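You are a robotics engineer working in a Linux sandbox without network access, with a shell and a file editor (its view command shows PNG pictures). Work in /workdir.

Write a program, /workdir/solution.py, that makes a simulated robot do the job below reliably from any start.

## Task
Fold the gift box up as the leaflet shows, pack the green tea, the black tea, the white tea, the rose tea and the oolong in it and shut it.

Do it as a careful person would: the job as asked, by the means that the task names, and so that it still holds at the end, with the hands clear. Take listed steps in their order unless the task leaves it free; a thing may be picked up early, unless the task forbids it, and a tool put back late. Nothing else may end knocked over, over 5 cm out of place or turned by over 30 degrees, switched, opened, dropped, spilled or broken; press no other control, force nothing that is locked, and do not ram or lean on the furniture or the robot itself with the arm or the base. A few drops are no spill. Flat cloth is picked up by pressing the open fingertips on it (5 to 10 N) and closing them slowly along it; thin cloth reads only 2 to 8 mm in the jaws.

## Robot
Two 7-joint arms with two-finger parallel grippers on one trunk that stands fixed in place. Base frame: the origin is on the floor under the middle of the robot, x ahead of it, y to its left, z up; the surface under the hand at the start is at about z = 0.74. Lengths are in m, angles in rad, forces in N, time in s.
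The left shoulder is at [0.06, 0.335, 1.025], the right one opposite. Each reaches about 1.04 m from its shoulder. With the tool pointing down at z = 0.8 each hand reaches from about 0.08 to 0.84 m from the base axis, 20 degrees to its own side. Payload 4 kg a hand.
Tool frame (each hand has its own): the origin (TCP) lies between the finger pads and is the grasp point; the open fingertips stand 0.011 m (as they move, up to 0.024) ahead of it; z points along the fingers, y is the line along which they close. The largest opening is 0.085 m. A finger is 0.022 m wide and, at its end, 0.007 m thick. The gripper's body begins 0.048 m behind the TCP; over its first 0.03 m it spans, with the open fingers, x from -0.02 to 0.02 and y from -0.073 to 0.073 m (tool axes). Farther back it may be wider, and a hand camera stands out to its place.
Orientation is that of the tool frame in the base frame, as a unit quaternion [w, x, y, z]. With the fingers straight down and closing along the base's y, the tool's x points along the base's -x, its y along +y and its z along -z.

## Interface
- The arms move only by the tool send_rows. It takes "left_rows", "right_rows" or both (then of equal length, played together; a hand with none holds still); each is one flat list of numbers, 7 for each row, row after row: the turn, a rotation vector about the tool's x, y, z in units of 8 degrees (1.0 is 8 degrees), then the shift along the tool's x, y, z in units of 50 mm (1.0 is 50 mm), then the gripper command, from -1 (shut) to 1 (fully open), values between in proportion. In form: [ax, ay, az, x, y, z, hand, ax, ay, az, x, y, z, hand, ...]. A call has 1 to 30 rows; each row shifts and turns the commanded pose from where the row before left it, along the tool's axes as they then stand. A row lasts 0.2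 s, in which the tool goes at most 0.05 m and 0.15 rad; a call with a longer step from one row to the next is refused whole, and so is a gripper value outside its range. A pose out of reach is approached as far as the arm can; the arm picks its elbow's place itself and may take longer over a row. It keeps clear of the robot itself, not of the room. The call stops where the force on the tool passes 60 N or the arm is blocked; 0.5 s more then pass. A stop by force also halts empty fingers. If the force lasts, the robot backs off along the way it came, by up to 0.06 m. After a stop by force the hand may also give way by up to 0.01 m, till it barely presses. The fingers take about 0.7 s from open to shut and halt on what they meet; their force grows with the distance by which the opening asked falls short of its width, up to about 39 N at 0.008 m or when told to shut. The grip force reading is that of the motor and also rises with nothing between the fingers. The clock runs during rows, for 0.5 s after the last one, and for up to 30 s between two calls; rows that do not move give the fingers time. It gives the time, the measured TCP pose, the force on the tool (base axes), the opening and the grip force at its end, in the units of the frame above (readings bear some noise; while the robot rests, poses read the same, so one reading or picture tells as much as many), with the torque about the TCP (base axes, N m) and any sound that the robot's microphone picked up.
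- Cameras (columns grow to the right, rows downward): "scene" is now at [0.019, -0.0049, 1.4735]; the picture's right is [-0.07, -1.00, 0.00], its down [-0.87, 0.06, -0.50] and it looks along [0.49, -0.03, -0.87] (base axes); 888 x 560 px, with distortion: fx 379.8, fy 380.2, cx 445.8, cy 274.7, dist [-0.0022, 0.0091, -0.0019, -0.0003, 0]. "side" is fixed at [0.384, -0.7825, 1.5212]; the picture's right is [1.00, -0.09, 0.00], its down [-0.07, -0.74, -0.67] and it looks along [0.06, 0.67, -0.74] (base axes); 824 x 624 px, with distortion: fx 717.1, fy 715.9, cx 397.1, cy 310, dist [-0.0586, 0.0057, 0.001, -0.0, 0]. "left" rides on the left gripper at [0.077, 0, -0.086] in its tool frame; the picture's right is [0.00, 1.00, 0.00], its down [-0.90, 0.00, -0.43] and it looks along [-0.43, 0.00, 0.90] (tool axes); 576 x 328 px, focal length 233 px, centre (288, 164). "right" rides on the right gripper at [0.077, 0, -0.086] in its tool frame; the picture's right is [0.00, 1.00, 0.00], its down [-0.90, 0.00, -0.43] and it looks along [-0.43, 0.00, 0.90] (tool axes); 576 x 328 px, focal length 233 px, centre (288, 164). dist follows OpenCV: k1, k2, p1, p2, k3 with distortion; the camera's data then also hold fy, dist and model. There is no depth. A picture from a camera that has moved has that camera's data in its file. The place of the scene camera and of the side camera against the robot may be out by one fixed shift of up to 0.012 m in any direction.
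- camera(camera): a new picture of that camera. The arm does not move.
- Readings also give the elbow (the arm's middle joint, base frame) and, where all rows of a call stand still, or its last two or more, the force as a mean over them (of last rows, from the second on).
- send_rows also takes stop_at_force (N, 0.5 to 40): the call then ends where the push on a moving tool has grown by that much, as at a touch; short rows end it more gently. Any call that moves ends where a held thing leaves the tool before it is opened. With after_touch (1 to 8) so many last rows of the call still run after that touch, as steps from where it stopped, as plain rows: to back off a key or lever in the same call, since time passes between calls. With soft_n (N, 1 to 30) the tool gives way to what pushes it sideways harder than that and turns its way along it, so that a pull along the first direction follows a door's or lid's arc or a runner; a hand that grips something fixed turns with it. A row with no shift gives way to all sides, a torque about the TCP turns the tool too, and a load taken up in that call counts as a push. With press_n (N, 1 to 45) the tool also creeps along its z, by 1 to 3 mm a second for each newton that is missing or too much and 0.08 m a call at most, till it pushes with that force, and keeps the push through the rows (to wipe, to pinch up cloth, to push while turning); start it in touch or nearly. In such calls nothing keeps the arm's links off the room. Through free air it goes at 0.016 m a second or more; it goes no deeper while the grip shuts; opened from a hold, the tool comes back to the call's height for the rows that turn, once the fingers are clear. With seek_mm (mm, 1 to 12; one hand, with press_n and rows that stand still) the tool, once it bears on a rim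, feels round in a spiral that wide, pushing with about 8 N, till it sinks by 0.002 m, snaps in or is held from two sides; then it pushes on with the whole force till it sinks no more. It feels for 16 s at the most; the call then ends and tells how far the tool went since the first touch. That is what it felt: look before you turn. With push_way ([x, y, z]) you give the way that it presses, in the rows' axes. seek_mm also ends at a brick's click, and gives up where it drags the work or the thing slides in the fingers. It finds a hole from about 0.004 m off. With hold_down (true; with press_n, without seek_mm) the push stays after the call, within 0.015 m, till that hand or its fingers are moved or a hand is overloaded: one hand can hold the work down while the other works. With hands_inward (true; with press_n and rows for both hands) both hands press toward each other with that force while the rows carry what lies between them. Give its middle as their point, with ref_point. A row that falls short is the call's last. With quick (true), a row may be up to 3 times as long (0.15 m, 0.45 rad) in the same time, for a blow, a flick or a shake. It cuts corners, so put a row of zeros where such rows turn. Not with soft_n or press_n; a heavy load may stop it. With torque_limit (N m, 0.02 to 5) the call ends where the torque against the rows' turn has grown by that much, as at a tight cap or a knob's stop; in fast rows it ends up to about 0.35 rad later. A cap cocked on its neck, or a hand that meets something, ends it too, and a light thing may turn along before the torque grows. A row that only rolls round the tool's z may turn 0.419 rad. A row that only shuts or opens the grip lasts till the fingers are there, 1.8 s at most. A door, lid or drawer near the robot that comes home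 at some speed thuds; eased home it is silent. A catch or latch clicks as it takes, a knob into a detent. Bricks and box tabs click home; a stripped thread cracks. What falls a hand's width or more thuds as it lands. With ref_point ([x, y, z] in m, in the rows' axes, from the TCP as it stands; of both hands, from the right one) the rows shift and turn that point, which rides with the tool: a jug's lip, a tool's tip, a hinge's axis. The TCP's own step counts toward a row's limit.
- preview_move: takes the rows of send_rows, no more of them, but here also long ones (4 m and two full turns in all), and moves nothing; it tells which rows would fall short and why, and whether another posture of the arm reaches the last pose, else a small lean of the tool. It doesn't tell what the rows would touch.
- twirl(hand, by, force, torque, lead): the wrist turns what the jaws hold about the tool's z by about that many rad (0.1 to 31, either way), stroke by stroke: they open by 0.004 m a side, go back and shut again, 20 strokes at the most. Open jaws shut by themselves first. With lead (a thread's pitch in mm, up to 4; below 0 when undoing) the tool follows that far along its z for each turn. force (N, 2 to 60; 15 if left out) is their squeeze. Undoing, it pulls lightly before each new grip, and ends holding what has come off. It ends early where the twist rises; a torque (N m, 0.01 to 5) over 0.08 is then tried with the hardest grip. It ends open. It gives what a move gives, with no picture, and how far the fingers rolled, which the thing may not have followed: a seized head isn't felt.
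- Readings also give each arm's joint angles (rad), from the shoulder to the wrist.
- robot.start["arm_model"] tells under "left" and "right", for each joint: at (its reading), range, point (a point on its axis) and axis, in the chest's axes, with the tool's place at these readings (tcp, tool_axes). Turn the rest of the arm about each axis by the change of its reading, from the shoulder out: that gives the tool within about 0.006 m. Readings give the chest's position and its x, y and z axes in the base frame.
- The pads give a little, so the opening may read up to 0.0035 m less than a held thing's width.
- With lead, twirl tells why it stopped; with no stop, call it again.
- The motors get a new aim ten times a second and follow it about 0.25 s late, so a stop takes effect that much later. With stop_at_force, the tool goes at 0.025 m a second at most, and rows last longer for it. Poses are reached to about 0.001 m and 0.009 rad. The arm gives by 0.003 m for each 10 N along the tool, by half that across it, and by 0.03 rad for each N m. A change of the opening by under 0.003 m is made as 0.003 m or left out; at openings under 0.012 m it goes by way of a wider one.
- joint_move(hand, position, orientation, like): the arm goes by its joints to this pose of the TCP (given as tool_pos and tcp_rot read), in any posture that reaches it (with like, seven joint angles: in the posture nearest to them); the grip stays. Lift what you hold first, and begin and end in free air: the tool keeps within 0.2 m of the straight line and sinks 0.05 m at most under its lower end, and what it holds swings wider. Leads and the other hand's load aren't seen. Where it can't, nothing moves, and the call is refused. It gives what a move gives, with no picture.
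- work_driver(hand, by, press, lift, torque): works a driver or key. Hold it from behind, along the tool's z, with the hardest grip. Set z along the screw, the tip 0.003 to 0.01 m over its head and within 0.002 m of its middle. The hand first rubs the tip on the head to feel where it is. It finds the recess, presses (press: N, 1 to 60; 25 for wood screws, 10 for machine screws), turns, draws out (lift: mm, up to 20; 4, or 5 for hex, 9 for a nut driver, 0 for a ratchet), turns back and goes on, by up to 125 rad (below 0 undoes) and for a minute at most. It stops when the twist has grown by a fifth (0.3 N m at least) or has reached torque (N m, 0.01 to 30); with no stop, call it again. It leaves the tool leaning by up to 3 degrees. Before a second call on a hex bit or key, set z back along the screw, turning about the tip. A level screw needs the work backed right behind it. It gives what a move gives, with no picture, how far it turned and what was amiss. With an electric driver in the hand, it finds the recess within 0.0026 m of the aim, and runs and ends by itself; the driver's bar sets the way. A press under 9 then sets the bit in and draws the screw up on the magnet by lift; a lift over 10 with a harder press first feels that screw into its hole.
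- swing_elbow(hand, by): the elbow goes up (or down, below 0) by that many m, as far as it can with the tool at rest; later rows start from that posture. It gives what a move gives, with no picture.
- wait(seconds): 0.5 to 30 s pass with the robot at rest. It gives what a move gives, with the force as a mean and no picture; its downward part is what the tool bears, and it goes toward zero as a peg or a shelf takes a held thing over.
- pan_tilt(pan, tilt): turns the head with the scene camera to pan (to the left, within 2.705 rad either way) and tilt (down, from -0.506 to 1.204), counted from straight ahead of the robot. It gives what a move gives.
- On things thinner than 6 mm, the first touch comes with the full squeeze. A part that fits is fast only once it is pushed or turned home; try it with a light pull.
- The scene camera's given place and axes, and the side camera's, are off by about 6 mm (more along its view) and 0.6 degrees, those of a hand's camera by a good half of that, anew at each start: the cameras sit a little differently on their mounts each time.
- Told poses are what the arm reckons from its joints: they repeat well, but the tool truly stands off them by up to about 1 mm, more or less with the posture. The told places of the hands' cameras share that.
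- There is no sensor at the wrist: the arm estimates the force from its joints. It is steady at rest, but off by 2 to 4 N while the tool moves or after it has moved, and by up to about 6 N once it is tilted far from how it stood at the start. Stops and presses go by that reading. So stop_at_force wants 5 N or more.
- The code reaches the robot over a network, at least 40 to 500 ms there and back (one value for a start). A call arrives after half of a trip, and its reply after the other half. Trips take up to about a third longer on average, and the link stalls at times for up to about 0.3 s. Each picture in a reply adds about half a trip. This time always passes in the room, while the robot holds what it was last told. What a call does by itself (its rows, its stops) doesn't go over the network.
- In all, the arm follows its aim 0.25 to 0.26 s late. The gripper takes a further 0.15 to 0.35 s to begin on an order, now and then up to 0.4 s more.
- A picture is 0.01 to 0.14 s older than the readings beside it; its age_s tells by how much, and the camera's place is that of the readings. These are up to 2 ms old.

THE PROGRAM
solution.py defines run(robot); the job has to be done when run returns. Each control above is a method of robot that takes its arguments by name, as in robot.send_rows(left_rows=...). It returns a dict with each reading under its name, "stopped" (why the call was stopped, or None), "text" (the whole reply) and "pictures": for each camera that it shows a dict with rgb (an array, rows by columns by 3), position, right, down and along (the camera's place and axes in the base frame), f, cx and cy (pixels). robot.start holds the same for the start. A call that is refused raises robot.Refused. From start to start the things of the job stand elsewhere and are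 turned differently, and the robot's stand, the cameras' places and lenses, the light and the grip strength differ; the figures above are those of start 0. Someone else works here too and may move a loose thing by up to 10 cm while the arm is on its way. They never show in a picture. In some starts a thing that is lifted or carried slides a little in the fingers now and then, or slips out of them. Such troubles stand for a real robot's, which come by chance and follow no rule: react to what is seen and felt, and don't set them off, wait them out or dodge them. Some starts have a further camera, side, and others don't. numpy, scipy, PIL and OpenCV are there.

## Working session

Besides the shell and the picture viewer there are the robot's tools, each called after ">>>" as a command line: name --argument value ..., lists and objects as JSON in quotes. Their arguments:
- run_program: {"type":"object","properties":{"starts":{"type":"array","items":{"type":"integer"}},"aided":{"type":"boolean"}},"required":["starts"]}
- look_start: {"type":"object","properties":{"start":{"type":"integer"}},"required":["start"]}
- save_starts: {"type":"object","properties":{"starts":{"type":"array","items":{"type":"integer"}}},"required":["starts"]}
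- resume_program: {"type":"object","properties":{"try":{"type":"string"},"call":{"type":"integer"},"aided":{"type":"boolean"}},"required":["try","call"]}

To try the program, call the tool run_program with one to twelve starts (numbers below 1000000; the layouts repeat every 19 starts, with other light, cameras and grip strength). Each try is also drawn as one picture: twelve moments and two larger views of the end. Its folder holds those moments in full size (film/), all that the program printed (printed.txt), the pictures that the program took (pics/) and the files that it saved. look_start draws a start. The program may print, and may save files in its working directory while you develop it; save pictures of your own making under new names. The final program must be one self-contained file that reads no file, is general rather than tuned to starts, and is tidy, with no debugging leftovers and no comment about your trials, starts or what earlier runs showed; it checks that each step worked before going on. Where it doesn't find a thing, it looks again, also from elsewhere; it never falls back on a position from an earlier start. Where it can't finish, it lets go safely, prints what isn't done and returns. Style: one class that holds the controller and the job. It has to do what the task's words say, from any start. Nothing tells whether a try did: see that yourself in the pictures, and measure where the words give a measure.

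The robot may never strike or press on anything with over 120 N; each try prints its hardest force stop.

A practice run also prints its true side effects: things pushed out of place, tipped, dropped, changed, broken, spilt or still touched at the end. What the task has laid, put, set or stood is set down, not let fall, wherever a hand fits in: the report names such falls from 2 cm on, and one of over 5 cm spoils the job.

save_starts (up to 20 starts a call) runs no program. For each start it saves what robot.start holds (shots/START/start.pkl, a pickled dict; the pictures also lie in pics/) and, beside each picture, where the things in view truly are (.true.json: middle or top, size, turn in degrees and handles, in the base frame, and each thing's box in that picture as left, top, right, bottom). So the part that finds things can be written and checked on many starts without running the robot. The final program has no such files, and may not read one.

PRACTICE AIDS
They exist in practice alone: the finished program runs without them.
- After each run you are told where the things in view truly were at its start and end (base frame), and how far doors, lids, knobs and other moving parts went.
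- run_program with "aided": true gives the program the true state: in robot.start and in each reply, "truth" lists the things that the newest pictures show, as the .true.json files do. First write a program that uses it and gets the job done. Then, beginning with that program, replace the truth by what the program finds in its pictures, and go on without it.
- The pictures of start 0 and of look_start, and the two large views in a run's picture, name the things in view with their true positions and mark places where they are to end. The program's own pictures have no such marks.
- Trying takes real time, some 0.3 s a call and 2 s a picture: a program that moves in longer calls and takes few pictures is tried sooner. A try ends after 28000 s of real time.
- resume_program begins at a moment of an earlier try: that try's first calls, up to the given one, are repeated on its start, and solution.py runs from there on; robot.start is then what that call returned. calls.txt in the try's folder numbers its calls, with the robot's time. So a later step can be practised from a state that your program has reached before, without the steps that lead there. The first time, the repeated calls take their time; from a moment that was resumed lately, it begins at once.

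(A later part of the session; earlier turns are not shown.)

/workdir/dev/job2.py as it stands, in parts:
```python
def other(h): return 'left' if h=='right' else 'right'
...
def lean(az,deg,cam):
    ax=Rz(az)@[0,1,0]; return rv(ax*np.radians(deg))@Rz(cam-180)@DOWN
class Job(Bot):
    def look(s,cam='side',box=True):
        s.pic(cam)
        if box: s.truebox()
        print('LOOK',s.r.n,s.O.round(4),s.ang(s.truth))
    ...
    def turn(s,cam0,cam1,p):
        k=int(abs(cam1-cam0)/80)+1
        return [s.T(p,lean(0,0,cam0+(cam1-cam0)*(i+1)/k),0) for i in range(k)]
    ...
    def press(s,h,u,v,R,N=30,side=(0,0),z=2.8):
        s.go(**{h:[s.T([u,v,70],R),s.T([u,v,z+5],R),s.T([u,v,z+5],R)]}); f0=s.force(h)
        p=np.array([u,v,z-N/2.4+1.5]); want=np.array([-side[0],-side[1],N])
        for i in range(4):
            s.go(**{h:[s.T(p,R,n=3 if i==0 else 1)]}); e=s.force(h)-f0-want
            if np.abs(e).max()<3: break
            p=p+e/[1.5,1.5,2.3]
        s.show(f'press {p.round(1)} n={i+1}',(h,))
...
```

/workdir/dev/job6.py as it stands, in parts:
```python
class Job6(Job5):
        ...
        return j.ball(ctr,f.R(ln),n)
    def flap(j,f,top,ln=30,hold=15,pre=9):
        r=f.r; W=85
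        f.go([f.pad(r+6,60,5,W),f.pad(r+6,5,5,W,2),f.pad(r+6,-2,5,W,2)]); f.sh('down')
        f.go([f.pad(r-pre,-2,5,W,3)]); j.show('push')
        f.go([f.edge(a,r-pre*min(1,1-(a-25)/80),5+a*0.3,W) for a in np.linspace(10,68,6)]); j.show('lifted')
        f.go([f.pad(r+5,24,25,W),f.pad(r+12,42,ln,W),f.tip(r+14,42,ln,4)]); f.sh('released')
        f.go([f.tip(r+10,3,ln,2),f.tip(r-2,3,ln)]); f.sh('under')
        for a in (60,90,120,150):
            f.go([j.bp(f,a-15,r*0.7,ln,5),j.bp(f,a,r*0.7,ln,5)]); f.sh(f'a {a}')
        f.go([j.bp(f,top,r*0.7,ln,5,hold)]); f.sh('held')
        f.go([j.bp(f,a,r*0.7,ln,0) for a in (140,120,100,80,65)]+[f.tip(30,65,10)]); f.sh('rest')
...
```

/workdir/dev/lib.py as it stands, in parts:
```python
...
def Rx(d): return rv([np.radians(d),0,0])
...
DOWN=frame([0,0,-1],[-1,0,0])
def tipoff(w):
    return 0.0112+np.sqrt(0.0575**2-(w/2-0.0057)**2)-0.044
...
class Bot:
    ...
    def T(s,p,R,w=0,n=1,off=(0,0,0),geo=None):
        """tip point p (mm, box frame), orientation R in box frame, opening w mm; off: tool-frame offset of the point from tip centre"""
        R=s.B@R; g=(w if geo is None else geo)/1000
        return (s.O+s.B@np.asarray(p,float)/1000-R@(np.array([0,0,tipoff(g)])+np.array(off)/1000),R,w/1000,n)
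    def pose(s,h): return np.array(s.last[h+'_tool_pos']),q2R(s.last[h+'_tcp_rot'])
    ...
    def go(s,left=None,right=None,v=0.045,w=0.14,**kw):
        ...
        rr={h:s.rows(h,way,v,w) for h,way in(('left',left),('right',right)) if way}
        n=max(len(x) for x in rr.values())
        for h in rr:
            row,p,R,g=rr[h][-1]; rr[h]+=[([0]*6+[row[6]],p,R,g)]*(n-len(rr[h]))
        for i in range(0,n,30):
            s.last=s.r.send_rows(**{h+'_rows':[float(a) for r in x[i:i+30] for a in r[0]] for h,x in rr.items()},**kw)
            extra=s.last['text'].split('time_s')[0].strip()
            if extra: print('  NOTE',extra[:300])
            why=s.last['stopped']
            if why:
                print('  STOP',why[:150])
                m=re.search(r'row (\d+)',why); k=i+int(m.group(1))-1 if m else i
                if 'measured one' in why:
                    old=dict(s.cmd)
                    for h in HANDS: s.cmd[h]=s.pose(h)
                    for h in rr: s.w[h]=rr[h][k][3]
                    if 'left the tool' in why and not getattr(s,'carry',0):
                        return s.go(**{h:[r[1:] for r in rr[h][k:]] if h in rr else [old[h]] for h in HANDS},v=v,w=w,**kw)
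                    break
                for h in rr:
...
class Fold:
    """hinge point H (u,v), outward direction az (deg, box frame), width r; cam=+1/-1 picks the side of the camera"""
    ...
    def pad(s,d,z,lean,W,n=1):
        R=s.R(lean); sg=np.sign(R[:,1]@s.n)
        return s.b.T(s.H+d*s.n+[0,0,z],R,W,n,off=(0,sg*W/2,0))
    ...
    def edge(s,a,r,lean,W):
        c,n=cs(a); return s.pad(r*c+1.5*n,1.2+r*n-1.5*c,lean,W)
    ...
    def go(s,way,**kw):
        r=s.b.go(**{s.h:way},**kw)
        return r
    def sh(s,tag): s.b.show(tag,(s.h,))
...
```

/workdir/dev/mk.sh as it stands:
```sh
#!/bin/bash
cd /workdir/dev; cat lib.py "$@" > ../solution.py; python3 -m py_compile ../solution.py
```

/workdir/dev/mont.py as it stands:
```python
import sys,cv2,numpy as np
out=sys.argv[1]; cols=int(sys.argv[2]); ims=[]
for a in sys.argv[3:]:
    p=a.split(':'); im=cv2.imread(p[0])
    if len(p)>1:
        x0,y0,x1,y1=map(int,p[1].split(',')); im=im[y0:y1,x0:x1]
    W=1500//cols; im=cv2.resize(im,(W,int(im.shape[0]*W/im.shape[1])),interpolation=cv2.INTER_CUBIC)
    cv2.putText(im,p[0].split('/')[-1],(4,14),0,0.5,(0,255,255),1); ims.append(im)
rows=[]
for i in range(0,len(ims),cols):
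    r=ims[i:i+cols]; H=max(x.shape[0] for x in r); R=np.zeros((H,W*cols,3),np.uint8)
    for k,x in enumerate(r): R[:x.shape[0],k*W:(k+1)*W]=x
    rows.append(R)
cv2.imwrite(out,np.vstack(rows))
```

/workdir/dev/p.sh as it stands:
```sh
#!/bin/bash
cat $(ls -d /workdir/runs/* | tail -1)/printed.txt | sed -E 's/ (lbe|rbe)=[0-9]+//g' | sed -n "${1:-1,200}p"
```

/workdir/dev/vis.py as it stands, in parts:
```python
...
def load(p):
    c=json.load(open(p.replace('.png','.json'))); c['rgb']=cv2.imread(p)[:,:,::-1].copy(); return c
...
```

```bash
cd /workdir; dev/p.sh | sed -E 's/ (ls|rs)=[0-9]+//g'; ls runs/048*/pics
```

```text
LOOK 1 [ 0.453 -0.011  0.74 ] box[0,0,2]-82 wt=90 iw=90 fw=89
press [205.   23.9 -18.9] n=4 |l [211.5,23.6,2.0] F[-1.4,3.9,32.0] w0 box[0,0,2]-82
-- 9 5
LOOK 8 [ 0.453 -0.011  0.74 ] box[0,0,2]-82
push |r [212.6,-79.8,3.6] F[-2.3,-13.1,6.4] w86 box[0,0,2]-82
z 0 |r [212.6,-79.8,3.7] F[-1.8,-12.9,2.4] w86 box[0,0,2]-82
z 2 |r [212.6,-79.8,3.9] F[-1.3,-12.9,1.1] w86 box[0,0,2]-82
z 4 |r [212.6,-79.3,5.3] F[-0.7,-12.1,-0.5] w86 box[0,0,2]-82 rlw=2
z 6 |r [212.6,-79.2,7.2] F[-0.0,-12.5,-1.1] w86 box[0,0,2]-82 rlw=5
z 9 |r [212.8,-78.8,9.6] F[0.3,-11.4,-2.0] w86 box[0,0,2]-82 rlw=10
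LOOK 15 [ 0.453 -0.011  0.74 ] box[0,0,2]-82 rlw=10
-- 13 5
LOOK 18 [ 0.453 -0.011  0.74 ] box[0,0,2]-82
push |r [213.1,-79.5,3.6] F[-4.2,-16.2,6.4] w86 box[0,0,2]-82
z 0 |r [213.1,-79.5,3.7] F[-3.8,-15.9,2.9] w86 box[0,0,2]-82
z 2 |r [213.1,-79.5,4.1] F[-2.5,-15.5,0.4] w86 box[1,0,2]-82 rlw=0
z 4 |r [213.0,-79.3,5.3] F[-2.2,-15.7,-0.4] w86 box[1,0,2]-82 rlw=3
z 6 |r [213.1,-78.9,7.6] F[-1.7,-15.8,-1.2] w86 box[1,0,2]-82 rlw=6
z 9 |r [213.1,-78.8,10.4] F[-0.6,-14.6,-1.9] w86 box[1,0,2]-82 rlw=11
LOOK 25 [ 0.453 -0.011  0.74 ] box[1,0,2]-82 rlw=11
-- 11 -3
LOOK 28 [ 0.453 -0.011  0.74 ] box[1,0,2]-82
push |r [213.9,-71.3,1.9] F[-0.5,-5.0,9.6] w86 box[1,0,2]-82
z 0 |r [213.9,-70.4,1.9] F[0.5,-4.2,7.7] w86 box[1,0,2]-82
z 2 |r [213.5,-69.2,1.9] F[1.5,-2.2,4.4] w86 box[1,0,2]-82
z 4 |r [212.7,-68.2,3.0] F[1.8,-1.3,3.2] w86 box[1,0,2]-82
z 6 |r [211.8,-68.0,4.3] F[0.3,-1.0,2.8] w86 box[1,0,2]-82
z 9 |r [211.8,-67.8,6.5] F[0.2,-0.3,0.8] w85 box[1,0,2]-82
LOOK 35 [ 0.453 -0.011  0.74 ] box[1,0,2]-82
-- 11 15
LOOK 38 [ 0.453 -0.011  0.74 ] box[1,0,2]-82
push |r [213.6,-80.2,11.9] F[-1.4,-13.9,6.3] w86 box[1,0,2]-82
z 0 |r [213.5,-80.1,12.1] F[-1.3,-14.2,3.5] w86 box[1,0,2]-82
z 2 |r [213.4,-80.2,12.3] F[-0.4,-13.9,0.8] w86 box[1,0,2]-82
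z 4 |r [213.4,-80.2,12.5] F[0.3,-13.7,-0.3] w86 box[1,0,2]-82
z 6 |r [213.2,-79.9,14.2] F[0.7,-13.8,-1.0] w86 box[1,0,2]-82 rlw=3
z 9 |r [213.4,-79.4,16.5] F[1.0,-13.9,-1.3] w86 box[1,0,2]-82 rlw=8
LOOK 45 [ 0.453 -0.011  0.74 ] box[1,0,2]-82 rlw=8
164_side.json
164_side.png
172_right.json
172_right.png
179_right.json
179_right.png
182_right.json
182_right.png
190_right.json
190_right.png
193_right.json
193_right.png
200_right.json
200_right.png
204_right.json
204_right.png
211_right.json
211_right.png
```

```bash
cd /workdir; cat > dev/r10.py <<'E'
def run(robot):
    j=Job6(robot); j.look(); h='right'; g=-1
    j.press(other(h),212,g*-25,Rx(28*g)@DOWN,30,(0,5*g))
    f=Fold(j,h,(212,g*86.6),g*90,34.4,cam=g); r=f.r; W=85
    pre=9; ln=5
    f.go([f.pad(r+6,40,ln,W),f.pad(r+6,5,ln,W,2),f.pad(r+6,-2,ln,W,2)]); j.look('right',box=False)
    f.go([f.pad(r-pre,-2,ln,W,3)]); f.sh('push')
    for a in (10,16,22,28,34,40,46,52,60):
        f.go([f.edge(a,r-pre*min(1,1-(a-25)/80),5+a*0.3,W)]); f.sh(f'a {a}')
        p,R=j.pose(h); pad=j.B.T@(p+R@np.array([0,np.sign((j.B.T@R)[:,1]@f.n)*0.0425,tipoff(0.085)])-j.O)*1000
        d=(pad-f.H)@f.n; print('   pad r %.1f ang %.1f'%(np.hypot(d,pad[2]-1.4),np.degrees(np.arctan2(pad[2]-1.4,d))))
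    j.look('right',box=False)
E
dev/mk.sh job2.py job3.py job5.py job6.py r10.py
```

```text
(no output)
```

>>> resume_program --try "045_start12" --call 130 --aided true

```text
start 12: the program ran to its end; ended at 229 s after 19 calls; force stops 0; side effects: gb box lid is still touched; picture: runs/049_start12/film.png
truly, at the start (base frame, m): gift box middle [0.471, -0.014, 0.741], turned -84.0 degrees; green tea middle [0.501, 0.21, 0.748], turned 168.0 degrees; gift box inside top [0.473, -0.014, 0.743], turned -84.0 degrees; black tea middle [0.411, 0.303, 0.748], turned -75.0 degrees; white tea middle [0.583, 0.335, 0.748], turned 116.0 degrees; rose tea middle [0.588, -0.208, 0.748], turned -134.0 degrees; oolong middle [0.475, -0.318, 0.748], turned -174.0 degrees; gift box right side middle [0.482, -0.126, 0.741], turned to 0.0 degrees (shut 90.0, open 0.0); gift box right back ear middle [0.584, -0.116, 0.741], turned to 0.0 degrees (shut 90.0, open 0.0); gift box right front ear middle [0.378, -0.137, 0.741], turned to -0.0 degrees (shut 90.0, open 0.0); gift box back wall middle [0.574, -0.004, 0.741], turned to -0.0 degrees (shut 90.0, open 0.0); gift box right lid wing middle [0.685, -0.097, 0.741], turned to 0.0 degrees (shut 90.0, open 0.0); gift box front wall middle [0.368, -0.024, 0.741], turned to -0.0 degrees (shut 90.0, open 0.0); gift box left side middle [0.46, 0.099, 0.741], turned to 0.0 degrees (shut 90.0, open 0.0); gift box wall top middle [0.344, -0.027, 0.741], turned to -0.0 degrees (shut 90.0, open 0.0); gift box lid middle [0.671, 0.006, 0.741], turned to 0.0 degrees (shut 90.0, open 0.0)
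truly, at the end (base frame, m): gift box middle [0.453, -0.011, 0.742], turned -82.0 degrees; green tea middle [0.501, 0.21, 0.748], turned 168.0 degrees; gift box inside top [0.455, -0.011, 0.743], turned -82.0 degrees; black tea middle [0.411, 0.303, 0.748], turned -75.0 degrees; white tea middle [0.583, 0.335, 0.748], turned 116.0 degrees; rose tea middle [0.588, -0.208, 0.748], turned -134.0 degrees; oolong middle [0.475, -0.318, 0.748], turned -174.0 degrees; gift box lid middle [0.653, 0.017, 0.741], turned to 0.0 degrees (shut 90.0, open 0.0); gift box right lid wing middle [0.67, -0.085, 0.741], turned to 0.0 degrees (shut 90.0, open 0.0); gift box left lid wing middle [0.641, 0.12, 0.741], turned to 0.1 degrees (shut 90.0, open 0.0); gift box lid flap middle [0.745, 0.03, 0.741], turned to 0.1 degrees (shut 90.0, open 0.0); gift box back wall middle [0.556, 0.003, 0.741], turned to -0.0 degrees (shut 90.0, open 0.0); gift box left back ear middle [0.521, 0.066, 0.763], turned to 91.5 degrees (shut 90.0, open 0.0); gift box right back ear middle [0.539, -0.067, 0.763], turned to 92.0 degrees (shut 90.0, open 0.0); gift box right side middle [0.466, -0.102, 0.763], turned to 89.2 degrees (shut 90.0, open 0.0); gift box left side middle [0.441, 0.08, 0.763], turned to 89.1 degrees (shut 90.0, open 0.0)
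truly, parts that move: gift box right side turns from 90 (shut) to 0 (open) degrees: 0 at the start, 0 to 89.2 on the way, 89.2 at the end; gift box right back ear turns from 90 (shut) to 0 (open) degrees: 0 at the start, 0 to 92 on the way, 92 at the end; gift box right front ear turns from 90 (shut) to 0 (open) degrees: -0 at the start, -0 to 89.5 on the way, 89.5 at the end; gift box back wall turns from 90 (shut) to 0 (open) degrees: -0 at the start, -0.1 to -0 on the way, -0 at the end; gift box right lid wing turns from 90 (shut) to 0 (open) degrees: 0 at the start, 0 to 13.5 on the way, 0 at the end; gift box front wall turns from 90 (shut) to 0 (open) degrees: -0 at the start, -0 to 89.3 on the way, 89.3 at the end; gift box left side turns from 90 (shut) to 0 (open) degrees: 0 at the start, 0 to 89.1 on the way, 89.1 at the end; gift box wall top turns from 90 (shut) to 0 (open) degrees: -0 at the start, -0 to 89.5 on the way, 89.5 at the end
LOOK 1 [ 0.453 -0.011  0.74 ] box[0,0,2]-82 rs=89 ls=89 rbe=92 lbe=92 wt=90 iw=90 fw=89
press [205.   23.9 -18.9] n=4 |l [211.5,23.6,2.0] F[-1.4,3.9,32.0] w0 box[0,0,2]-82 lbe=92 rbe=92 rs=89 ls=89
LOOK 8 [ 0.453 -0.011  0.74 ] box[0,0,2]-82 rbe=92 lbe=92 rs=89 ls=89
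push |r [212.6,-79.8,3.6] F[-2.3,-13.1,6.4] w86 box[0,0,2]-82 rbe=92 lbe=92 rs=89 ls=89
a 10 |r [212.3,-79.5,8.1] F[-1.8,-13.0,-0.7] w86 box[0,0,2]-82 rlw=3 rbe=92 lbe=92 rs=89 ls=89
   pad r 35.0 ang 2.0
a 16 |r [212.8,-79.7,11.3] F[-0.6,-12.1,-3.5] w86 box[0,0,2]-82 rlw=6 rbe=92 lbe=92 rs=89 ls=89
   pad r 35.2 ang 5.1
a 22 |r [212.7,-79.2,14.8] F[0.3,-11.7,-4.0] w86 box[0,0,2]-82 rlw=10 rbe=92 lbe=92 rs=89 ls=89
   pad r 34.6 ang 8.4
a 28 |r [212.7,-79.3,18.6] F[1.2,-12.8,-3.4] w86 box[0,0,2]-82 rlw=14 rbe=92 lbe=92 rs=89 ls=89
   pad r 35.0 ang 12.7
a 34 |r [211.6,-68.8,26.2] F[1.7,-1.3,-0.5] w85 box[0,0,2]-82 rbe=92 lbe=92 rs=89 ls=89
   pad r 26.8 ang 30.4
a 40 |r [211.5,-67.9,29.1] F[1.6,-1.8,-1.2] w85 box[0,0,2]-82 rbe=92 lbe=92 rs=89 ls=89
   pad r 26.9 ang 35.0
a 46 |r [211.4,-67.7,33.3] F[1.3,-1.5,-1.2] w85 box[0,0,2]-82 rbe=92 lbe=92 rs=89 ls=89
   pad r 28.3 ang 40.7
a 52 |r [211.9,-66.6,36.2] F[1.1,-1.0,-1.5] w85 box[0,0,2]-82 rbe=92 lbe=92 rs=89 ls=89
   pad r 27.9 ang 45.0
a 60 |r [212.3,-64.6,42.1] F[2.0,-2.4,-2.8] w85 box[0,0,2]-82 lbe=92 rbe=92 rs=89 ls=89
   pad r 29.6 ang 54.6
LOOK 19 [ 0.453 -0.011  0.74 ] box[0,0,2]-82 lbe=92 rbe=92 rs=89 ls=89
```

```bash
cd /workdir
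python3 - <<'E'
s=open('dev/job6.py').read()
s=s.replace("hold=15,pre=9","hold=15,pre=17")
s=s.replace("[f.edge(a,r-pre*min(1,1-(a-25)/80),5+a*0.3,W) for a in np.linspace(10,68,6)]","[f.edge(a,r-pre*min(1,1-(a-40)/60),5+a*0.25,W) for a in np.linspace(10,76,7)]")
s=s.replace("DOWN,30,(0,5*g))","DOWN,42,(0,-7*g))")
open('dev/job6.py','w').write(s)
E
grep -n "press" dev/job6.py; dev/mk.sh job2.py job3.py job5.py job6.py
```

```text
19:        g=SG[h]; j.press(other(h),212,g*-25,Rx(28*g)@DOWN,42,(0,-7*g))
```

```bash
cd /workdir; sed -i 's/42,(0,-7\*g)/42,(0,7*g)/' dev/job6.py; dev/mk.sh job2.py job3.py job5.py job6.py
```

```text
(no output)
```

>>> resume_program --try "045_start12" --call 130 --aided true

```text
start 12: the program ran to its end; ended at 268 s after 37 calls; force stops 0; side effects: none; picture: runs/050_start12/film.png
truly, at the start (base frame, m): gift box middle [0.471, -0.014, 0.741], turned -84.0 degrees; green tea middle [0.501, 0.21, 0.748], turned 168.0 degrees; gift box inside top [0.473, -0.014, 0.743], turned -84.0 degrees; black tea middle [0.411, 0.303, 0.748], turned -75.0 degrees; white tea middle [0.583, 0.335, 0.748], turned 116.0 degrees; rose tea middle [0.588, -0.208, 0.748], turned -134.0 degrees; oolong middle [0.475, -0.318, 0.748], turned -174.0 degrees; gift box right side middle [0.482, -0.126, 0.741], turned to 0.0 degrees (shut 90.0, open 0.0); gift box right back ear middle [0.584, -0.116, 0.741], turned to 0.0 degrees (shut 90.0, open 0.0); gift box right front ear middle [0.378, -0.137, 0.741], turned to -0.0 degrees (shut 90.0, open 0.0); gift box back wall middle [0.574, -0.004, 0.741], turned to -0.0 degrees (shut 90.0, open 0.0); gift box right lid wing middle [0.685, -0.097, 0.741], turned to 0.0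 degrees (shut 90.0, open 0.0); gift box front wall middle [0.368, -0.024, 0.741], turned to -0.0 degrees (shut 90.0, open 0.0); gift box left side middle [0.46, 0.099, 0.741], turned to 0.0 degrees (shut 90.0, open 0.0); gift box wall top middle [0.344, -0.027, 0.741], turned to -0.0 degrees (shut 90.0, open 0.0); gift box lid middle [0.671, 0.006, 0.741], turned to 0.0 degrees (shut 90.0, open 0.0)
truly, at the end (base frame, m): gift box middle [0.448, -0.011, 0.742], turned -82.0 degrees; green tea middle [0.501, 0.21, 0.748], turned 168.0 degrees; gift box inside top [0.449, -0.011, 0.743], turned -82.0 degrees; black tea middle [0.411, 0.303, 0.748], turned -75.0 degrees; white tea middle [0.583, 0.335, 0.748], turned 116.0 degrees; rose tea middle [0.588, -0.208, 0.748], turned -134.0 degrees; oolong middle [0.475, -0.318, 0.748], turned -174.0 degrees; gift box right lid wing middle [0.662, -0.07, 0.758], turned to 85.7 degrees (shut 90.0, open 0.0); gift box left lid wing middle [0.638, 0.104, 0.758], turned to 88.5 degrees (shut 90.0, open 0.0); gift box right back ear middle [0.534, -0.067, 0.763], turned to 92.0 degrees (shut 90.0, open 0.0); gift box left back ear middle [0.515, 0.067, 0.763], turned to 91.5 degrees (shut 90.0, open 0.0); gift box left side middle [0.435, 0.08, 0.763], turned to 89.1 degrees (shut 90.0, open 0.0); gift box right side middle [0.461, -0.102, 0.763], turned to 89.2 degrees (shut 90.0, open 0.0); gift box lid middle [0.647, 0.017, 0.741], turned to 0.0 degrees (shut 90.0, open 0.0); gift box back wall middle [0.55, 0.003, 0.742], turned to -0.0 degrees (shut 90.0, open 0.0); gift box lid flap middle [0.74, 0.03, 0.742], turned to 0.1 degrees (shut 90.0, open 0.0)
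truly, parts that move: gift box right side turns from 90 (shut) to 0 (open) degrees: 0 at the start, 0 to 89.2 on the way, 89.2 at the end; gift box right back ear turns from 90 (shut) to 0 (open) degrees: 0 at the start, 0 to 92 on the way, 92 at the end; gift box right front ear turns from 90 (shut) to 0 (open) degrees: -0 at the start, -0 to 89.5 on the way, 89.5 at the end; gift box back wall turns from 90 (shut) to 0 (open) degrees: -0 at the start, -0.1 to -0 on the way, -0 at the end; gift box right lid wing turns from 90 (shut) to 0 (open) degrees: 0 at the start, 0 to 152.5 on the way, 85.7 at the end; gift box front wall turns from 90 (shut) to 0 (open) degrees: -0 at the start, -0 to 89.3 on the way, 89.3 at the end; gift box left side turns from 90 (shut) to 0 (open) degrees: 0 at the start, 0 to 89.1 on the way, 89.1 at the end; gift box wall top turns from 90 (shut) to 0 (open) degrees: -0 at the start, -0 to 89.5 on the way, 89.5 at the end
=92 lbe=92 rs=89 ls=89
push |l [211.8,23.9,2.0] F[0.7,3.4,40.8] w0 |r [213.2,-79.9,3.5] F[-5.1,-22.2,7.1] w86 box[1,0,2]-82 rbe=92 lbe=92 rs=89 ls=89
lifted |l [212.0,24.8,2.1] F[0.4,4.2,40.9] w0 |r [213.6,-63.7,48.9] F[0.9,-9.8,4.4] w86 box[1,0,2]-82 rlw=61 lbe=92 rbe=92 rs=89 ls=89
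released |r [211.7,-135.8,41.6] F[2.1,0.6,-2.4] w0 box[1,-1,2]-82 rlw=27 lbe=92 rbe=92 ls=89 rs=89
under |r [212.3,-124.4,2.8] F[-1.2,-9.1,0.2] w0 box[1,0,2]-82 rlw=28 lbe=92 rbe=92 rs=89 ls=89
a 60 |r [211.9,-104.9,10.2] F[2.2,-7.6,-4.9] w0 box[1,0,2]-82 rlw=66 lbe=92 rbe=92 rs=89 ls=89
a 90 |r [212.2,-93.6,15.6] F[0.3,-6.6,-4.8] w0 box[1,0,2]-82 rlw=94 lbe=92 rbe=92 rs=89 ls=89
a 120 |r [213.1,-81.7,17.6] F[0.5,-8.2,-2.9] w0 box[1,0,2]-82 rlw=122 lbe=92 rbe=92 rs=89 ls=89
a 150 |r [213.1,-69.4,13.4] F[1.4,-7.2,1.7] w0 box[1,0,2]-82 rlw=151 rbe=92 lbe=92 rs=89 ls=89
held |r [213.1,-68.6,13.3] F[1.1,-6.0,1.7] w0 box[1,0,2]-82 rlw=152 rbe=92 lbe=92 rs=89 ls=89
rest |r [211.2,-118.2,63.5] F[1.1,-1.6,-0.2] w0 box[1,-1,2]-82 rlw=87 lbe=92 rbe=92 ls=89 rs=89
LOOK 19 [ 0.45  -0.011  0.74 ] box[0,0,2]-82 rlw=87 lbe=92 rbe=92 ls=89 rs=89
press [204.2 -21.7 -26.7] n=4 |r [212.3,-25.8,3.7] F[0.1,-7.2,37.7] w0 box[1,0,2]-82 rlw=86 rbe=92 lbe=92 rs=89 ls=89
down |l [211.3,82.9,2.9] F[1.4,-0.2,3.5] w85 box[1,0,2]-82 rlw=86 lbe=92 rbe=92 ls=89 rs=89
push |l [212.8,79.0,1.5] F[-3.5,23.3,7.7] w86 |r [212.4,-26.2,3.7] F[2.7,-7.2,36.9] w0 box[1,0,2]-82 rlw=86 lbe=92 rbe=92 ls=89 rs=89
lifted |l [212.8,60.2,47.1] F[-1.1,7.1,6.8] w86 |r [212.4,-26.6,3.7] F[0.7,-8.5,37.3] w0 box[1,0,2]-82 llw=68 rlw=86 rbe=92 lbe=92 ls=89 rs=89
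released |l [212.1,134.4,41.6] F[1.2,-2.9,1.2] w0 box[1,0,2]-82 rlw=86 llw=31 rbe=92 lbe=92 rs=89 ls=89
under |l [212.3,120.4,2.2] F[0.4,1.1,1.4] w0 box[1,0,2]-82 llw=36 rlw=86 rbe=92 lbe=92 ls=89 rs=89
a 60 |l [211.7,102.5,11.0] F[2.9,3.2,-3.5] w0 box[1,0,2]-82 llw=72 rlw=86 rbe=92 lbe=92 ls=89 rs=89
a 90 |l [211.3,91.3,17.1] F[0.4,4.2,-0.9] w0 box[1,0,2]-82 llw=96 rlw=86 rbe=92 lbe=92 ls=89 rs=89
a 120 |l [212.0,78.7,18.1] F[0.5,4.9,1.1] w0 box[1,0,2]-82 llw=123 rlw=86 lbe=92 rbe=92 ls=89 rs=89
a 150 |l [212.3,67.2,13.3] F[1.7,4.1,5.1] w0 box[1,0,2]-82 llw=150 rlw=86 lbe=92 rbe=92 ls=89 rs=89
held |l [212.1,64.4,10.3] F[1.2,3.9,6.0] w0 box[1,0,2]-82 llw=160 rlw=86 lbe=92 rbe=92 ls=89 rs=89
rest |l [211.8,116.9,64.0] F[1.3,-0.8,0.0] w0 box[1,0,2]-82 rlw=86 llw=88 rbe=92 lbe=92 rs=89 ls=89
LOOK 37 [ 0.448 -0.011  0.74 ] box[0,0,2]-82 rlw=86 llw=88 rbe=92 lbe=92 ls=89 rs=89
```

```bash
cd /workdir; tail -3 runs/050*/calls.txt; cat > dev/r10.py <<'E'
def run(robot):
    j=Job6(robot); j.look()
    j.go(right=j.turn(180,90,[230,-170,130]))
    j.press('left',165,0,lean(180,15,180),42,(7,0))
    f=Fold(j,'right',(278,0),0,33,cam=1)
    j.flap(f,172,ln=25)
    j.go(left=[j.T([165,0,90],lean(180,15,180)),j.T([100,220,130],DOWN)],right=[j.T([300,0,100],f.R(0)),j.T([230,-170,130],f.R(0))])
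    j.look(); j.look('scene')
E
dev/mk.sh job2.py job3.py job5.py job6.py r10.py
```

```text
165 265.0 s send_rows
166 267.9 s send_rows
167 267.9 s camera
```

>>> resume_program --try "050_start12" --call 166 --aided true

```text
start 12: the program ran to its end; ended at 296 s after 21 calls; force stops 0; side effects: gb box lid is still touched; picture: runs/051_start12/film.png
truly, at the start (base frame, m): gift box middle [0.471, -0.014, 0.741], turned -84.0 degrees; green tea middle [0.501, 0.21, 0.748], turned 168.0 degrees; gift box inside top [0.473, -0.014, 0.743], turned -84.0 degrees; black tea middle [0.411, 0.303, 0.748], turned -75.0 degrees; white tea middle [0.583, 0.335, 0.748], turned 116.0 degrees; rose tea middle [0.588, -0.208, 0.748], turned -134.0 degrees; oolong middle [0.475, -0.318, 0.748], turned -174.0 degrees; gift box right side middle [0.482, -0.126, 0.741], turned to 0.0 degrees (shut 90.0, open 0.0); gift box right back ear middle [0.584, -0.116, 0.741], turned to 0.0 degrees (shut 90.0, open 0.0); gift box right front ear middle [0.378, -0.137, 0.741], turned to -0.0 degrees (shut 90.0, open 0.0); gift box back wall middle [0.574, -0.004, 0.741], turned to -0.0 degrees (shut 90.0, open 0.0); gift box right lid wing middle [0.685, -0.097, 0.741], turned to 0.0 degrees (shut 90.0, open 0.0); gift box front wall middle [0.368, -0.024, 0.741], turned to -0.0 degrees (shut 90.0, open 0.0); gift box left side middle [0.46, 0.099, 0.741], turned to 0.0 degrees (shut 90.0, open 0.0); gift box wall top middle [0.344, -0.027, 0.741], turned to -0.0 degrees (shut 90.0, open 0.0); gift box lid middle [0.671, 0.006, 0.741], turned to 0.0 degrees (shut 90.0, open 0.0)
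truly, at the end (base frame, m): gift box middle [0.446, -0.008, 0.742], turned -82.0 degrees; green tea middle [0.501, 0.21, 0.748], turned 168.0 degrees; gift box inside top [0.448, -0.008, 0.743], turned -82.0 degrees; black tea middle [0.411, 0.303, 0.748], turned -75.0 degrees; white tea middle [0.583, 0.335, 0.748], turned 116.0 degrees; rose tea middle [0.588, -0.208, 0.748], turned -134.0 degrees; oolong middle [0.475, -0.318, 0.748], turned -174.0 degrees; gift box lid middle [0.645, 0.021, 0.741], turned to 0.0 degrees (shut 90.0, open 0.0); gift box back wall middle [0.548, 0.007, 0.741], turned to -0.0 degrees (shut 90.0, open 0.0); gift box left lid wing middle [0.635, 0.108, 0.758], turned to 88.5 degrees (shut 90.0, open 0.0); gift box right lid wing middle [0.661, -0.066, 0.758], turned to 85.7 degrees (shut 90.0, open 0.0); gift box left back ear middle [0.513, 0.07, 0.763], turned to 91.5 degrees (shut 90.0, open 0.0); gift box right back ear middle [0.533, -0.063, 0.763], turned to 92.0 degrees (shut 90.0, open 0.0); gift box lid flap middle [0.738, 0.035, 0.742], turned to 0.1 degrees (shut 90.0, open 0.0); gift box left side middle [0.433, 0.083, 0.763], turned to 89.1 degrees (shut 90.0, open 0.0); gift box right side middle [0.46, -0.099, 0.763], turned to 89.1 degrees (shut 90.0, open 0.0)
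truly, parts that move: gift box right side turns from 90 (shut) to 0 (open) degrees: 0 at the start, 0 to 89.2 on the way, 89.1 at the end; gift box right back ear turns from 90 (shut) to 0 (open) degrees: 0 at the start, 0 to 92 on the way, 92 at the end; gift box right front ear turns from 90 (shut) to 0 (open) degrees: -0 at the start, -0 to 89.5 on the way, 89.5 at the end; gift box back wall turns from 90 (shut) to 0 (open) degrees: -0 at the start, -0.1 to -0 on the way, -0 at the end; gift box right lid wing turns from 90 (shut) to 0 (open) degrees: 0 at the start, 0 to 152.5 on the way, 85.7 at the end; gift box front wall turns from 90 (shut) to 0 (open) degrees: -0 at the start, -0 to 89.3 on the way, 89.3 at the end; gift box left side turns from 90 (shut) to 0 (open) degrees: 0 at the start, 0 to 89.1 on the way, 89.1 at the end; gift box wall top turns from 90 (shut) to 0 (open) degrees: -0 at the start, -0 to 89.5 on the way, 89.5 at the end
LOOK 1 [ 0.448 -0.011  0.74 ] box[0,0,2]-82 rlw=86 llw=88 rbe=92 lbe=92 ls=89 rs=89
press [163.1   7.9 -25.3] n=4 |l [165.8,-0.9,4.5] F[-4.7,-0.8,39.9] w0 box[1,0,1]-82 llw=88 rlw=86 lbe=92 rbe=92 ls=89 rs=89
down |r [253.6,-75.0,98.5] F[1.1,-0.6,0.5] w85 box[1,0,2]-82 llw=88 rlw=86 lbe=92 rbe=92 ls=89 rs=89
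push |l [165.8,-0.9,4.5] F[-5.0,0.5,40.2] w0 |r [230.6,-75.2,96.8] F[0.6,-0.5,-0.8] w85 box[1,0,2]-82 rlw=86 llw=88 lbe=92 rbe=92 ls=89 rs=89
lifted |l [165.8,-0.9,4.4] F[-4.8,0.5,40.5] w0 |r [229.2,-76.0,106.1] F[0.8,-0.3,0.9] w85 box[1,0,2]-82 llw=88 rlw=86 lbe=92 rbe=92 ls=89 rs=89
released |r [230.5,-76.5,106.7] F[0.1,-0.5,0.3] w85 box[1,0,2]-82 llw=88 rlw=86 lbe=92 rbe=92 ls=89 rs=89
under |r [226.0,-76.6,52.3] F[0.1,-0.5,-0.1] w0 box[1,0,2]-82 rlw=86 llw=88 lbe=92 rbe=92 ls=89 rs=89
a 60 |r [204.8,-75.0,56.0] F[1.0,-1.1,0.0] w0 box[1,0,2]-82 rlw=86 llw=88 lbe=92 rbe=92 ls=89 rs=89
a 90 |r [193.8,-75.8,58.6] F[-0.1,-2.4,-1.3] w0 box[1,0,2]-82 rlw=86 llw=88 lbe=92 rbe=92 ls=89 rs=89
a 120 |r [182.2,-75.9,53.5] F[1.8,0.4,0.0] w0 box[1,0,2]-82 rlw=86 llw=88 lbe=92 rbe=92 ls=89 rs=89
a 150 |r [175.9,-75.7,45.5] F[4.1,-0.9,2.4] w0 box[1,0,2]-82 rlw=86 llw=88 lbe=92 rbe=92 ls=89 rs=89
held |r [174.2,-74.9,40.1] F[7.1,-1.4,7.7] w0 box[1,0,1]-82 rlw=86 llw=88 lbe=92 rbe=92 rs=89 ls=89
rest |r [204.5,-76.1,110.0] F[0.6,-0.6,-0.4] w0 box[1,0,2]-82 llw=88 rlw=86 lbe=92 rbe=92 ls=89 rs=89
LOOK 20 [ 0.446 -0.008  0.74 ] box[0,0,1]-82 llw=88 rlw=86 lbe=92 rbe=92 ls=89 rs=89
LOOK 21 [ 0.446 -0.008  0.74 ] box[0,0,2]-82 llw=88 rlw=86 lbe=92 rbe=92 ls=89 rs=89
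```

```bash
cd /workdir; cat > dev/r10.py <<'E'
def run(robot):
    j=Job6(robot); j.look()
    def rep(t):
        print(t,[l for l in j.last['text'].split('\n') if 'right' in l and ('joint' in l or 'elbow' in l) or ':' not in l], np.round((j.pose('right')[0]-j.cmd['right'][0])*1000,1), np.degrees(np.linalg.norm(Rot.from_matrix(j.pose('right')[1].T@j.cmd['right'][1]).as_rotvec())).round(1))
    j.go(right=j.turn(180,90,[230,-170,130])); rep('turn')
    j.press('left',165,0,lean(180,15,180),42,(7,0)); rep('press')
    f=Fold(j,'right',(278,0),0,33,cam=1); r=f.r; W=85
    way=[f.pad(r+6,60,5,W),f.pad(r+6,5,5,W,2)]
    rows=j.rows('right',way,0.045,0.14)
    print(j.r.preview_move(right_rows=[float(a) for x in rows for a in x[0]])['text'][:600])
    f.go(way[:1]); rep('over'); print(j.last['text'][:300])
    j.look('scene'); j.look()
E
dev/mk.sh job2.py job3.py job5.py job6.py r10.py
```

```text
(no output)
```

>>> resume_program --try "050_start12" --call 166 --aided true

```text
start 12: the program ran to its end; ended at 279 s after 11 calls; force stops 0; side effects: gb box lid is still touched; picture: runs/052_start12/film.png
truly, at the start (base frame, m): gift box middle [0.471, -0.014, 0.741], turned -84.0 degrees; green tea middle [0.501, 0.21, 0.748], turned 168.0 degrees; gift box inside top [0.473, -0.014, 0.743], turned -84.0 degrees; black tea middle [0.411, 0.303, 0.748], turned -75.0 degrees; white tea middle [0.583, 0.335, 0.748], turned 116.0 degrees; rose tea middle [0.588, -0.208, 0.748], turned -134.0 degrees; oolong middle [0.475, -0.318, 0.748], turned -174.0 degrees; gift box right side middle [0.482, -0.126, 0.741], turned to 0.0 degrees (shut 90.0, open 0.0); gift box right back ear middle [0.584, -0.116, 0.741], turned to 0.0 degrees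 (shut 90.0, open 0.0); gift box right front ear middle [0.378, -0.137, 0.741], turned to -0.0 degrees (shut 90.0, open 0.0); gift box back wall middle [0.574, -0.004, 0.741], turned to -0.0 degrees (shut 90.0, open 0.0); gift box right lid wing middle [0.685, -0.097, 0.741], turned to 0.0 degrees (shut 90.0, open 0.0); gift box front wall middle [0.368, -0.024, 0.741], turned to -0.0 degrees (shut 90.0, open 0.0); gift box left side middle [0.46, 0.099, 0.741], turned to 0.0 degrees (shut 90.0, open 0.0); gift box wall top middle [0.344, -0.027, 0.741], turned to -0.0 degrees (shut 90.0, open 0.0); gift box lid middle [0.671, 0.006, 0.741], turned to 0.0 degrees (shut 90.0, open 0.0)
truly, at the end (base frame, m): gift box middle [0.449, -0.011, 0.742], turned -82.0 degrees; green tea middle [0.501, 0.21, 0.748], turned 168.0 degrees; gift box inside top [0.45, -0.011, 0.743], turned -82.0 degrees; black tea middle [0.411, 0.303, 0.748], turned -75.0 degrees; white tea middle [0.583, 0.335, 0.748], turned 116.0 degrees; rose tea middle [0.588, -0.208, 0.748], turned -134.0 degrees; oolong middle [0.475, -0.318, 0.748], turned -174.0 degrees; gift box lid middle [0.648, 0.016, 0.741], turned to 0.1 degrees (shut 90.0, open 0.0); gift box back wall middle [0.551, 0.003, 0.741], turned to -0.1 degrees (shut 90.0, open 0.0); gift box left lid wing middle [0.639, 0.103, 0.758], turned to 88.5 degrees (shut 90.0, open 0.0); gift box right lid wing middle [0.663, -0.071, 0.758], turned to 85.7 degrees (shut 90.0, open 0.0); gift box left back ear middle [0.516, 0.066, 0.763], turned to 91.5 degrees (shut 90.0, open 0.0); gift box right back ear middle [0.535, -0.068, 0.763], turned to 92.0 degrees (shut 90.0, open 0.0); gift box lid flap middle [0.741, 0.029, 0.742], turned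 to 0.1 degrees (shut 90.0, open 0.0); gift box left side middle [0.436, 0.079, 0.763], turned to 89.1 degrees (shut 90.0, open 0.0); gift box right side middle [0.461, -0.102, 0.763], turned to 89.2 degrees (shut 90.0, open 0.0)
truly, parts that move: gift box right side turns from 90 (shut) to 0 (open) degrees: 0 at the start, 0 to 89.2 on the way, 89.2 at the end; gift box right back ear turns from 90 (shut) to 0 (open) degrees: 0 at the start, 0 to 92 on the way, 92 at the end; gift box right front ear turns from 90 (shut) to 0 (open) degrees: -0 at the start, -0 to -0 on the way, -0 at the end; gift box back wall turns from 90 (shut) to 0 (open) degrees: -0 at the start, -0.1 to -0 on the way, -0.1 at the end; gift box right lid wing turns from 90 (shut) to 0 (open) degrees: 0 at the start, 0 to 85.7 on the way, 85.7 at the end; gift box front wall turns from 90 (shut) to 0 (open) degrees: -0 at the start, -0 to -0 on the way, -0 at the end; gift box left side turns from 90 (shut) to 0 (open) degrees: 0 at the start, 0 to 89.1 on the way, 89.1 at the end; gift box wall top turns from 90 (shut) to 0 (open) degrees: -0 at the start, -0 to -0 on the way, -0 at the end
LOOK 1 [ 0.448 -0.011  0.74 ] box[0,0,2]-82 rlw=86 llw=88 rbe=92 lbe=92 ls=89 rs=89
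turn ['right_joint angles: [0.003, 1.208, -1.203, 0.691, 1.061, 1.632, 1.066]', 'right_elbow: [0.4511, -0.338, 1.1801]', "right joints allow a turn about the tool's z of: [4.363, -1.92]"] [ 0.1 -0.3  0.2] 0.2
press [163.1   7.9 -25.3] n=4 |l [165.8,-0.9,4.5] F[-4.7,-0.8,39.9] w0 box[1,0,1]-82 llw=88 rlw=86 lbe=92 rbe=92 ls=89 rs=89
press ['right_joint angles: [0.003, 1.208, -1.203, 0.689, 1.061, 1.632, 1.07]', 'right_elbow: [0.451, -0.3379, 1.1789]'] [-0.5  0.   0.5] 0.2
right hand would fall short: row 3, 4, 5 (row 3: joint 4 at its end (1 is at the shoulder); short by 0.008 m and 0.0 rad; no clear posture reaches the last pose from here; it does with the tool turned by [0.419, -0.314, -0.035] rad about the base axes)
over ['right_joint angles: [0.382, 1.393, -1.131, 0.065, 1.105, 1.765, 1.265]', 'right_elbow: [0.4471, -0.1839, 1.1049]', 'right hand out of reach, approached as far as the arm can: row 3 (row 3: joint 4 at its end (1 is at the shoulder); short by 0.008 m and 0.0 rad)', "right joints allow a turn about the tool's z of: [4.189, -1.745]"] [-10.7 -77.7  34.7] 2.3
time_s: 279.0
left_tool_pos: [0.6057, 0.0108, 0.7679]
left_tcp_rot: [0.137, -0.068, 0.988, -0.001]
left_force: [-5.0, -0.1, 40.7]
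left_ft_torque: [0.1, 0.59, 0.27]
left_grip_width: 0.0
left_grip_force: 30.6
left_joint angles: [0.436, 0.953, -0.323, 1.391, 0.686, 0.714, 1.901]
left_elbow: [0.3721, 0.
LOOK 10 [ 0.449 -0.011  0.74 ] box[0,0,2]-82 llw=88 rlw=86 lbe=92 rbe=92 ls=89 rs=89
LOOK 11 [ 0.449 -0.011  0.74 ] box[0,0,2]-82 llw=88 rlw=86 lbe=92 rbe=92 ls=89 rs=89
```

```bash
cd /workdir
python3 - <<'E'
s=open('dev/lib.py').read()
s=s.replace("""            why=s.last['stopped']
""","""            why=s.last['stopped']
            if 'out of reach' in s.last['text']: print('  REACH',[l for l in s.last['text'].split('\\n') if 'out of reach' in l]); raise SystemExit
""")
open('dev/lib.py','w').write(s)
E
python3 dev/mont.py /tmp/m.png 3 $(for i in 1 6 9 11 13 14 2 15 17; do echo shots/$i/pics/000_scene.png:130,0,800,420; done)
python3 - <<'E'
import json
for i in range(19):
    t=json.load(open(f'/workdir/shots/{i}/pics/000_scene.true.json')); t=t['things'] if isinstance(t,dict) else t
    d={x['name']:x for x in t}
    b=d.get('gift box'); print(i,b and (b['centre'][:2],b['yaw']+90),[ (k[:2],*d[k]['centre'][:2]) for k in d if 'tea' in k or 'ool' in k])
E
```

```text
0 ([0.417, -0.114], 15.0) [('gr', 0.407, 0.112), ('bl', 0.443, 0.186), ('wh', 0.486, 0.273), ('ro', 0.55, -0.322), ('oo', 0.39, -0.39)]
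1 ([0.433, 0.034], 18.0) [('gr', 0.457, 0.355), ('bl', 0.274, 0.229), ('wh', 0.334, 0.307), ('ro', 0.608, -0.102), ('oo', 0.417, -0.286)]
2 ([0.479, 0.016], -4.0) [('gr', 0.466, 0.309), ('bl', 0.361, 0.317), ('wh', 0.653, 0.175), ('ro', 0.448, -0.171), ('oo', 0.514, -0.195)]
3 ([0.46, -0.075], 22.0) [('gr', 0.483, 0.139), ('bl', 0.61, 0.169), ('wh', 0.406, 0.132), ('ro', 0.56, -0.256), ('oo', 0.471, -0.329)]
4 ([0.508, 0.051], 7.0) [('gr', 0.543, 0.267), ('bl', 0.409, 0.375), ('wh', 0.403, 0.237), ('ro', 0.423, -0.22), ('oo', 0.581, -0.403)]
5 ([0.409, -0.12], 1.0) [('gr', 0.479, 0.141), ('bl', 0.392, 0.185), ('wh', 0.311, 0.141), ('ro', 0.297, -0.299), ('oo', 0.458, -0.391)]
6 ([0.498, -0.086], -48.0) [('gr', 0.342, 0.153), ('bl', 0.624, 0.229), ('wh', 0.396, 0.31), ('ro', 0.32, -0.185), ('oo', 0.421, -0.323)]
7 ([0.453, 0.01], 26.0) [('gr', 0.583, 0.365), ('bl', 0.432, 0.232), ('wh', 0.533, 0.25), ('ro', 0.566, -0.332), ('oo', 0.658, -0.125)]
8 ([0.355, 0.021], -6.0) [('gr', 0.353, 0.386), ('bl', 0.516, 0.228), ('wh', 0.408, 0.212), ('ro', 0.289, -0.293), ('oo', 0.39, -0.188)]
9 ([0.619, 0.017], 77.0) [('gr', 0.39, 0.313), ('bl', 0.362, 0.109), ('wh', 0.357, 0.188), ('ro', 0.565, -0.356), ('oo', 0.394, -0.329)]
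10 ([0.394, -0.016], -23.0) [('gr', 0.31, 0.222), ('bl', 0.645, 0.282), ('wh', 0.444, 0.392), ('ro', 0.656, -0.258), ('oo', 0.42, -0.289)]
11 ([0.498, -0.049], -9.0) [('gr', 0.467, 0.197), ('bl', 0.356, 0.189), ('wh', 0.59, 0.148), ('ro', 0.307, -0.209), ('oo', 0.455, -0.281)]
12 ([0.471, -0.014], 6.0) [('gr', 0.501, 0.21), ('bl', 0.411, 0.303), ('wh', 0.583, 0.335), ('ro', 0.588, -0.208), ('oo', 0.475, -0.318)]
13 ([0.57, -0.022], 31.0) [('gr', 0.402, 0.208), ('bl', 0.506, 0.18), ('wh', 0.541, 0.363), ('ro', 0.693, -0.244), ('oo', 0.472, -0.256)]
14 ([0.509, -0.079], 20.0) [('gr', 0.389, 0.137), ('bl', 0.615, 0.236), ('wh', 0.449, 0.278), ('ro', 0.41, -0.363), ('oo', 0.49, -0.346)]
15 ([0.473, 0.062], -25.0) [('gr', 0.31, 0.189), ('bl', 0.372, 0.278), ('wh', 0.63, 0.269), ('ro', 0.376, -0.242), ('oo', 0.477, -0.191)]
16 ([0.452, 0.014], -2.0) [('gr', 0.455, 0.45), ('bl', 0.587, 0.334), ('wh', 0.47, 0.315), ('ro', 0.53, -0.178), ('oo', 0.521, -0.257)]
17 ([0.527, 0.014], -24.0) [('gr', 0.424, 0.232), ('bl', 0.647, 0.199), ('wh', 0.309, 0.211), ('ro', 0.318, -0.223), ('oo', 0.488, -0.233)]
18 ([0.412, -0.052], -23.0) [('gr', 0.31, 0.178), ('bl', 0.507, 0.142), ('wh', 0.352, 0.285), ('ro', 0.474, -0.292), ('oo', 0.382, -0.263)]
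```

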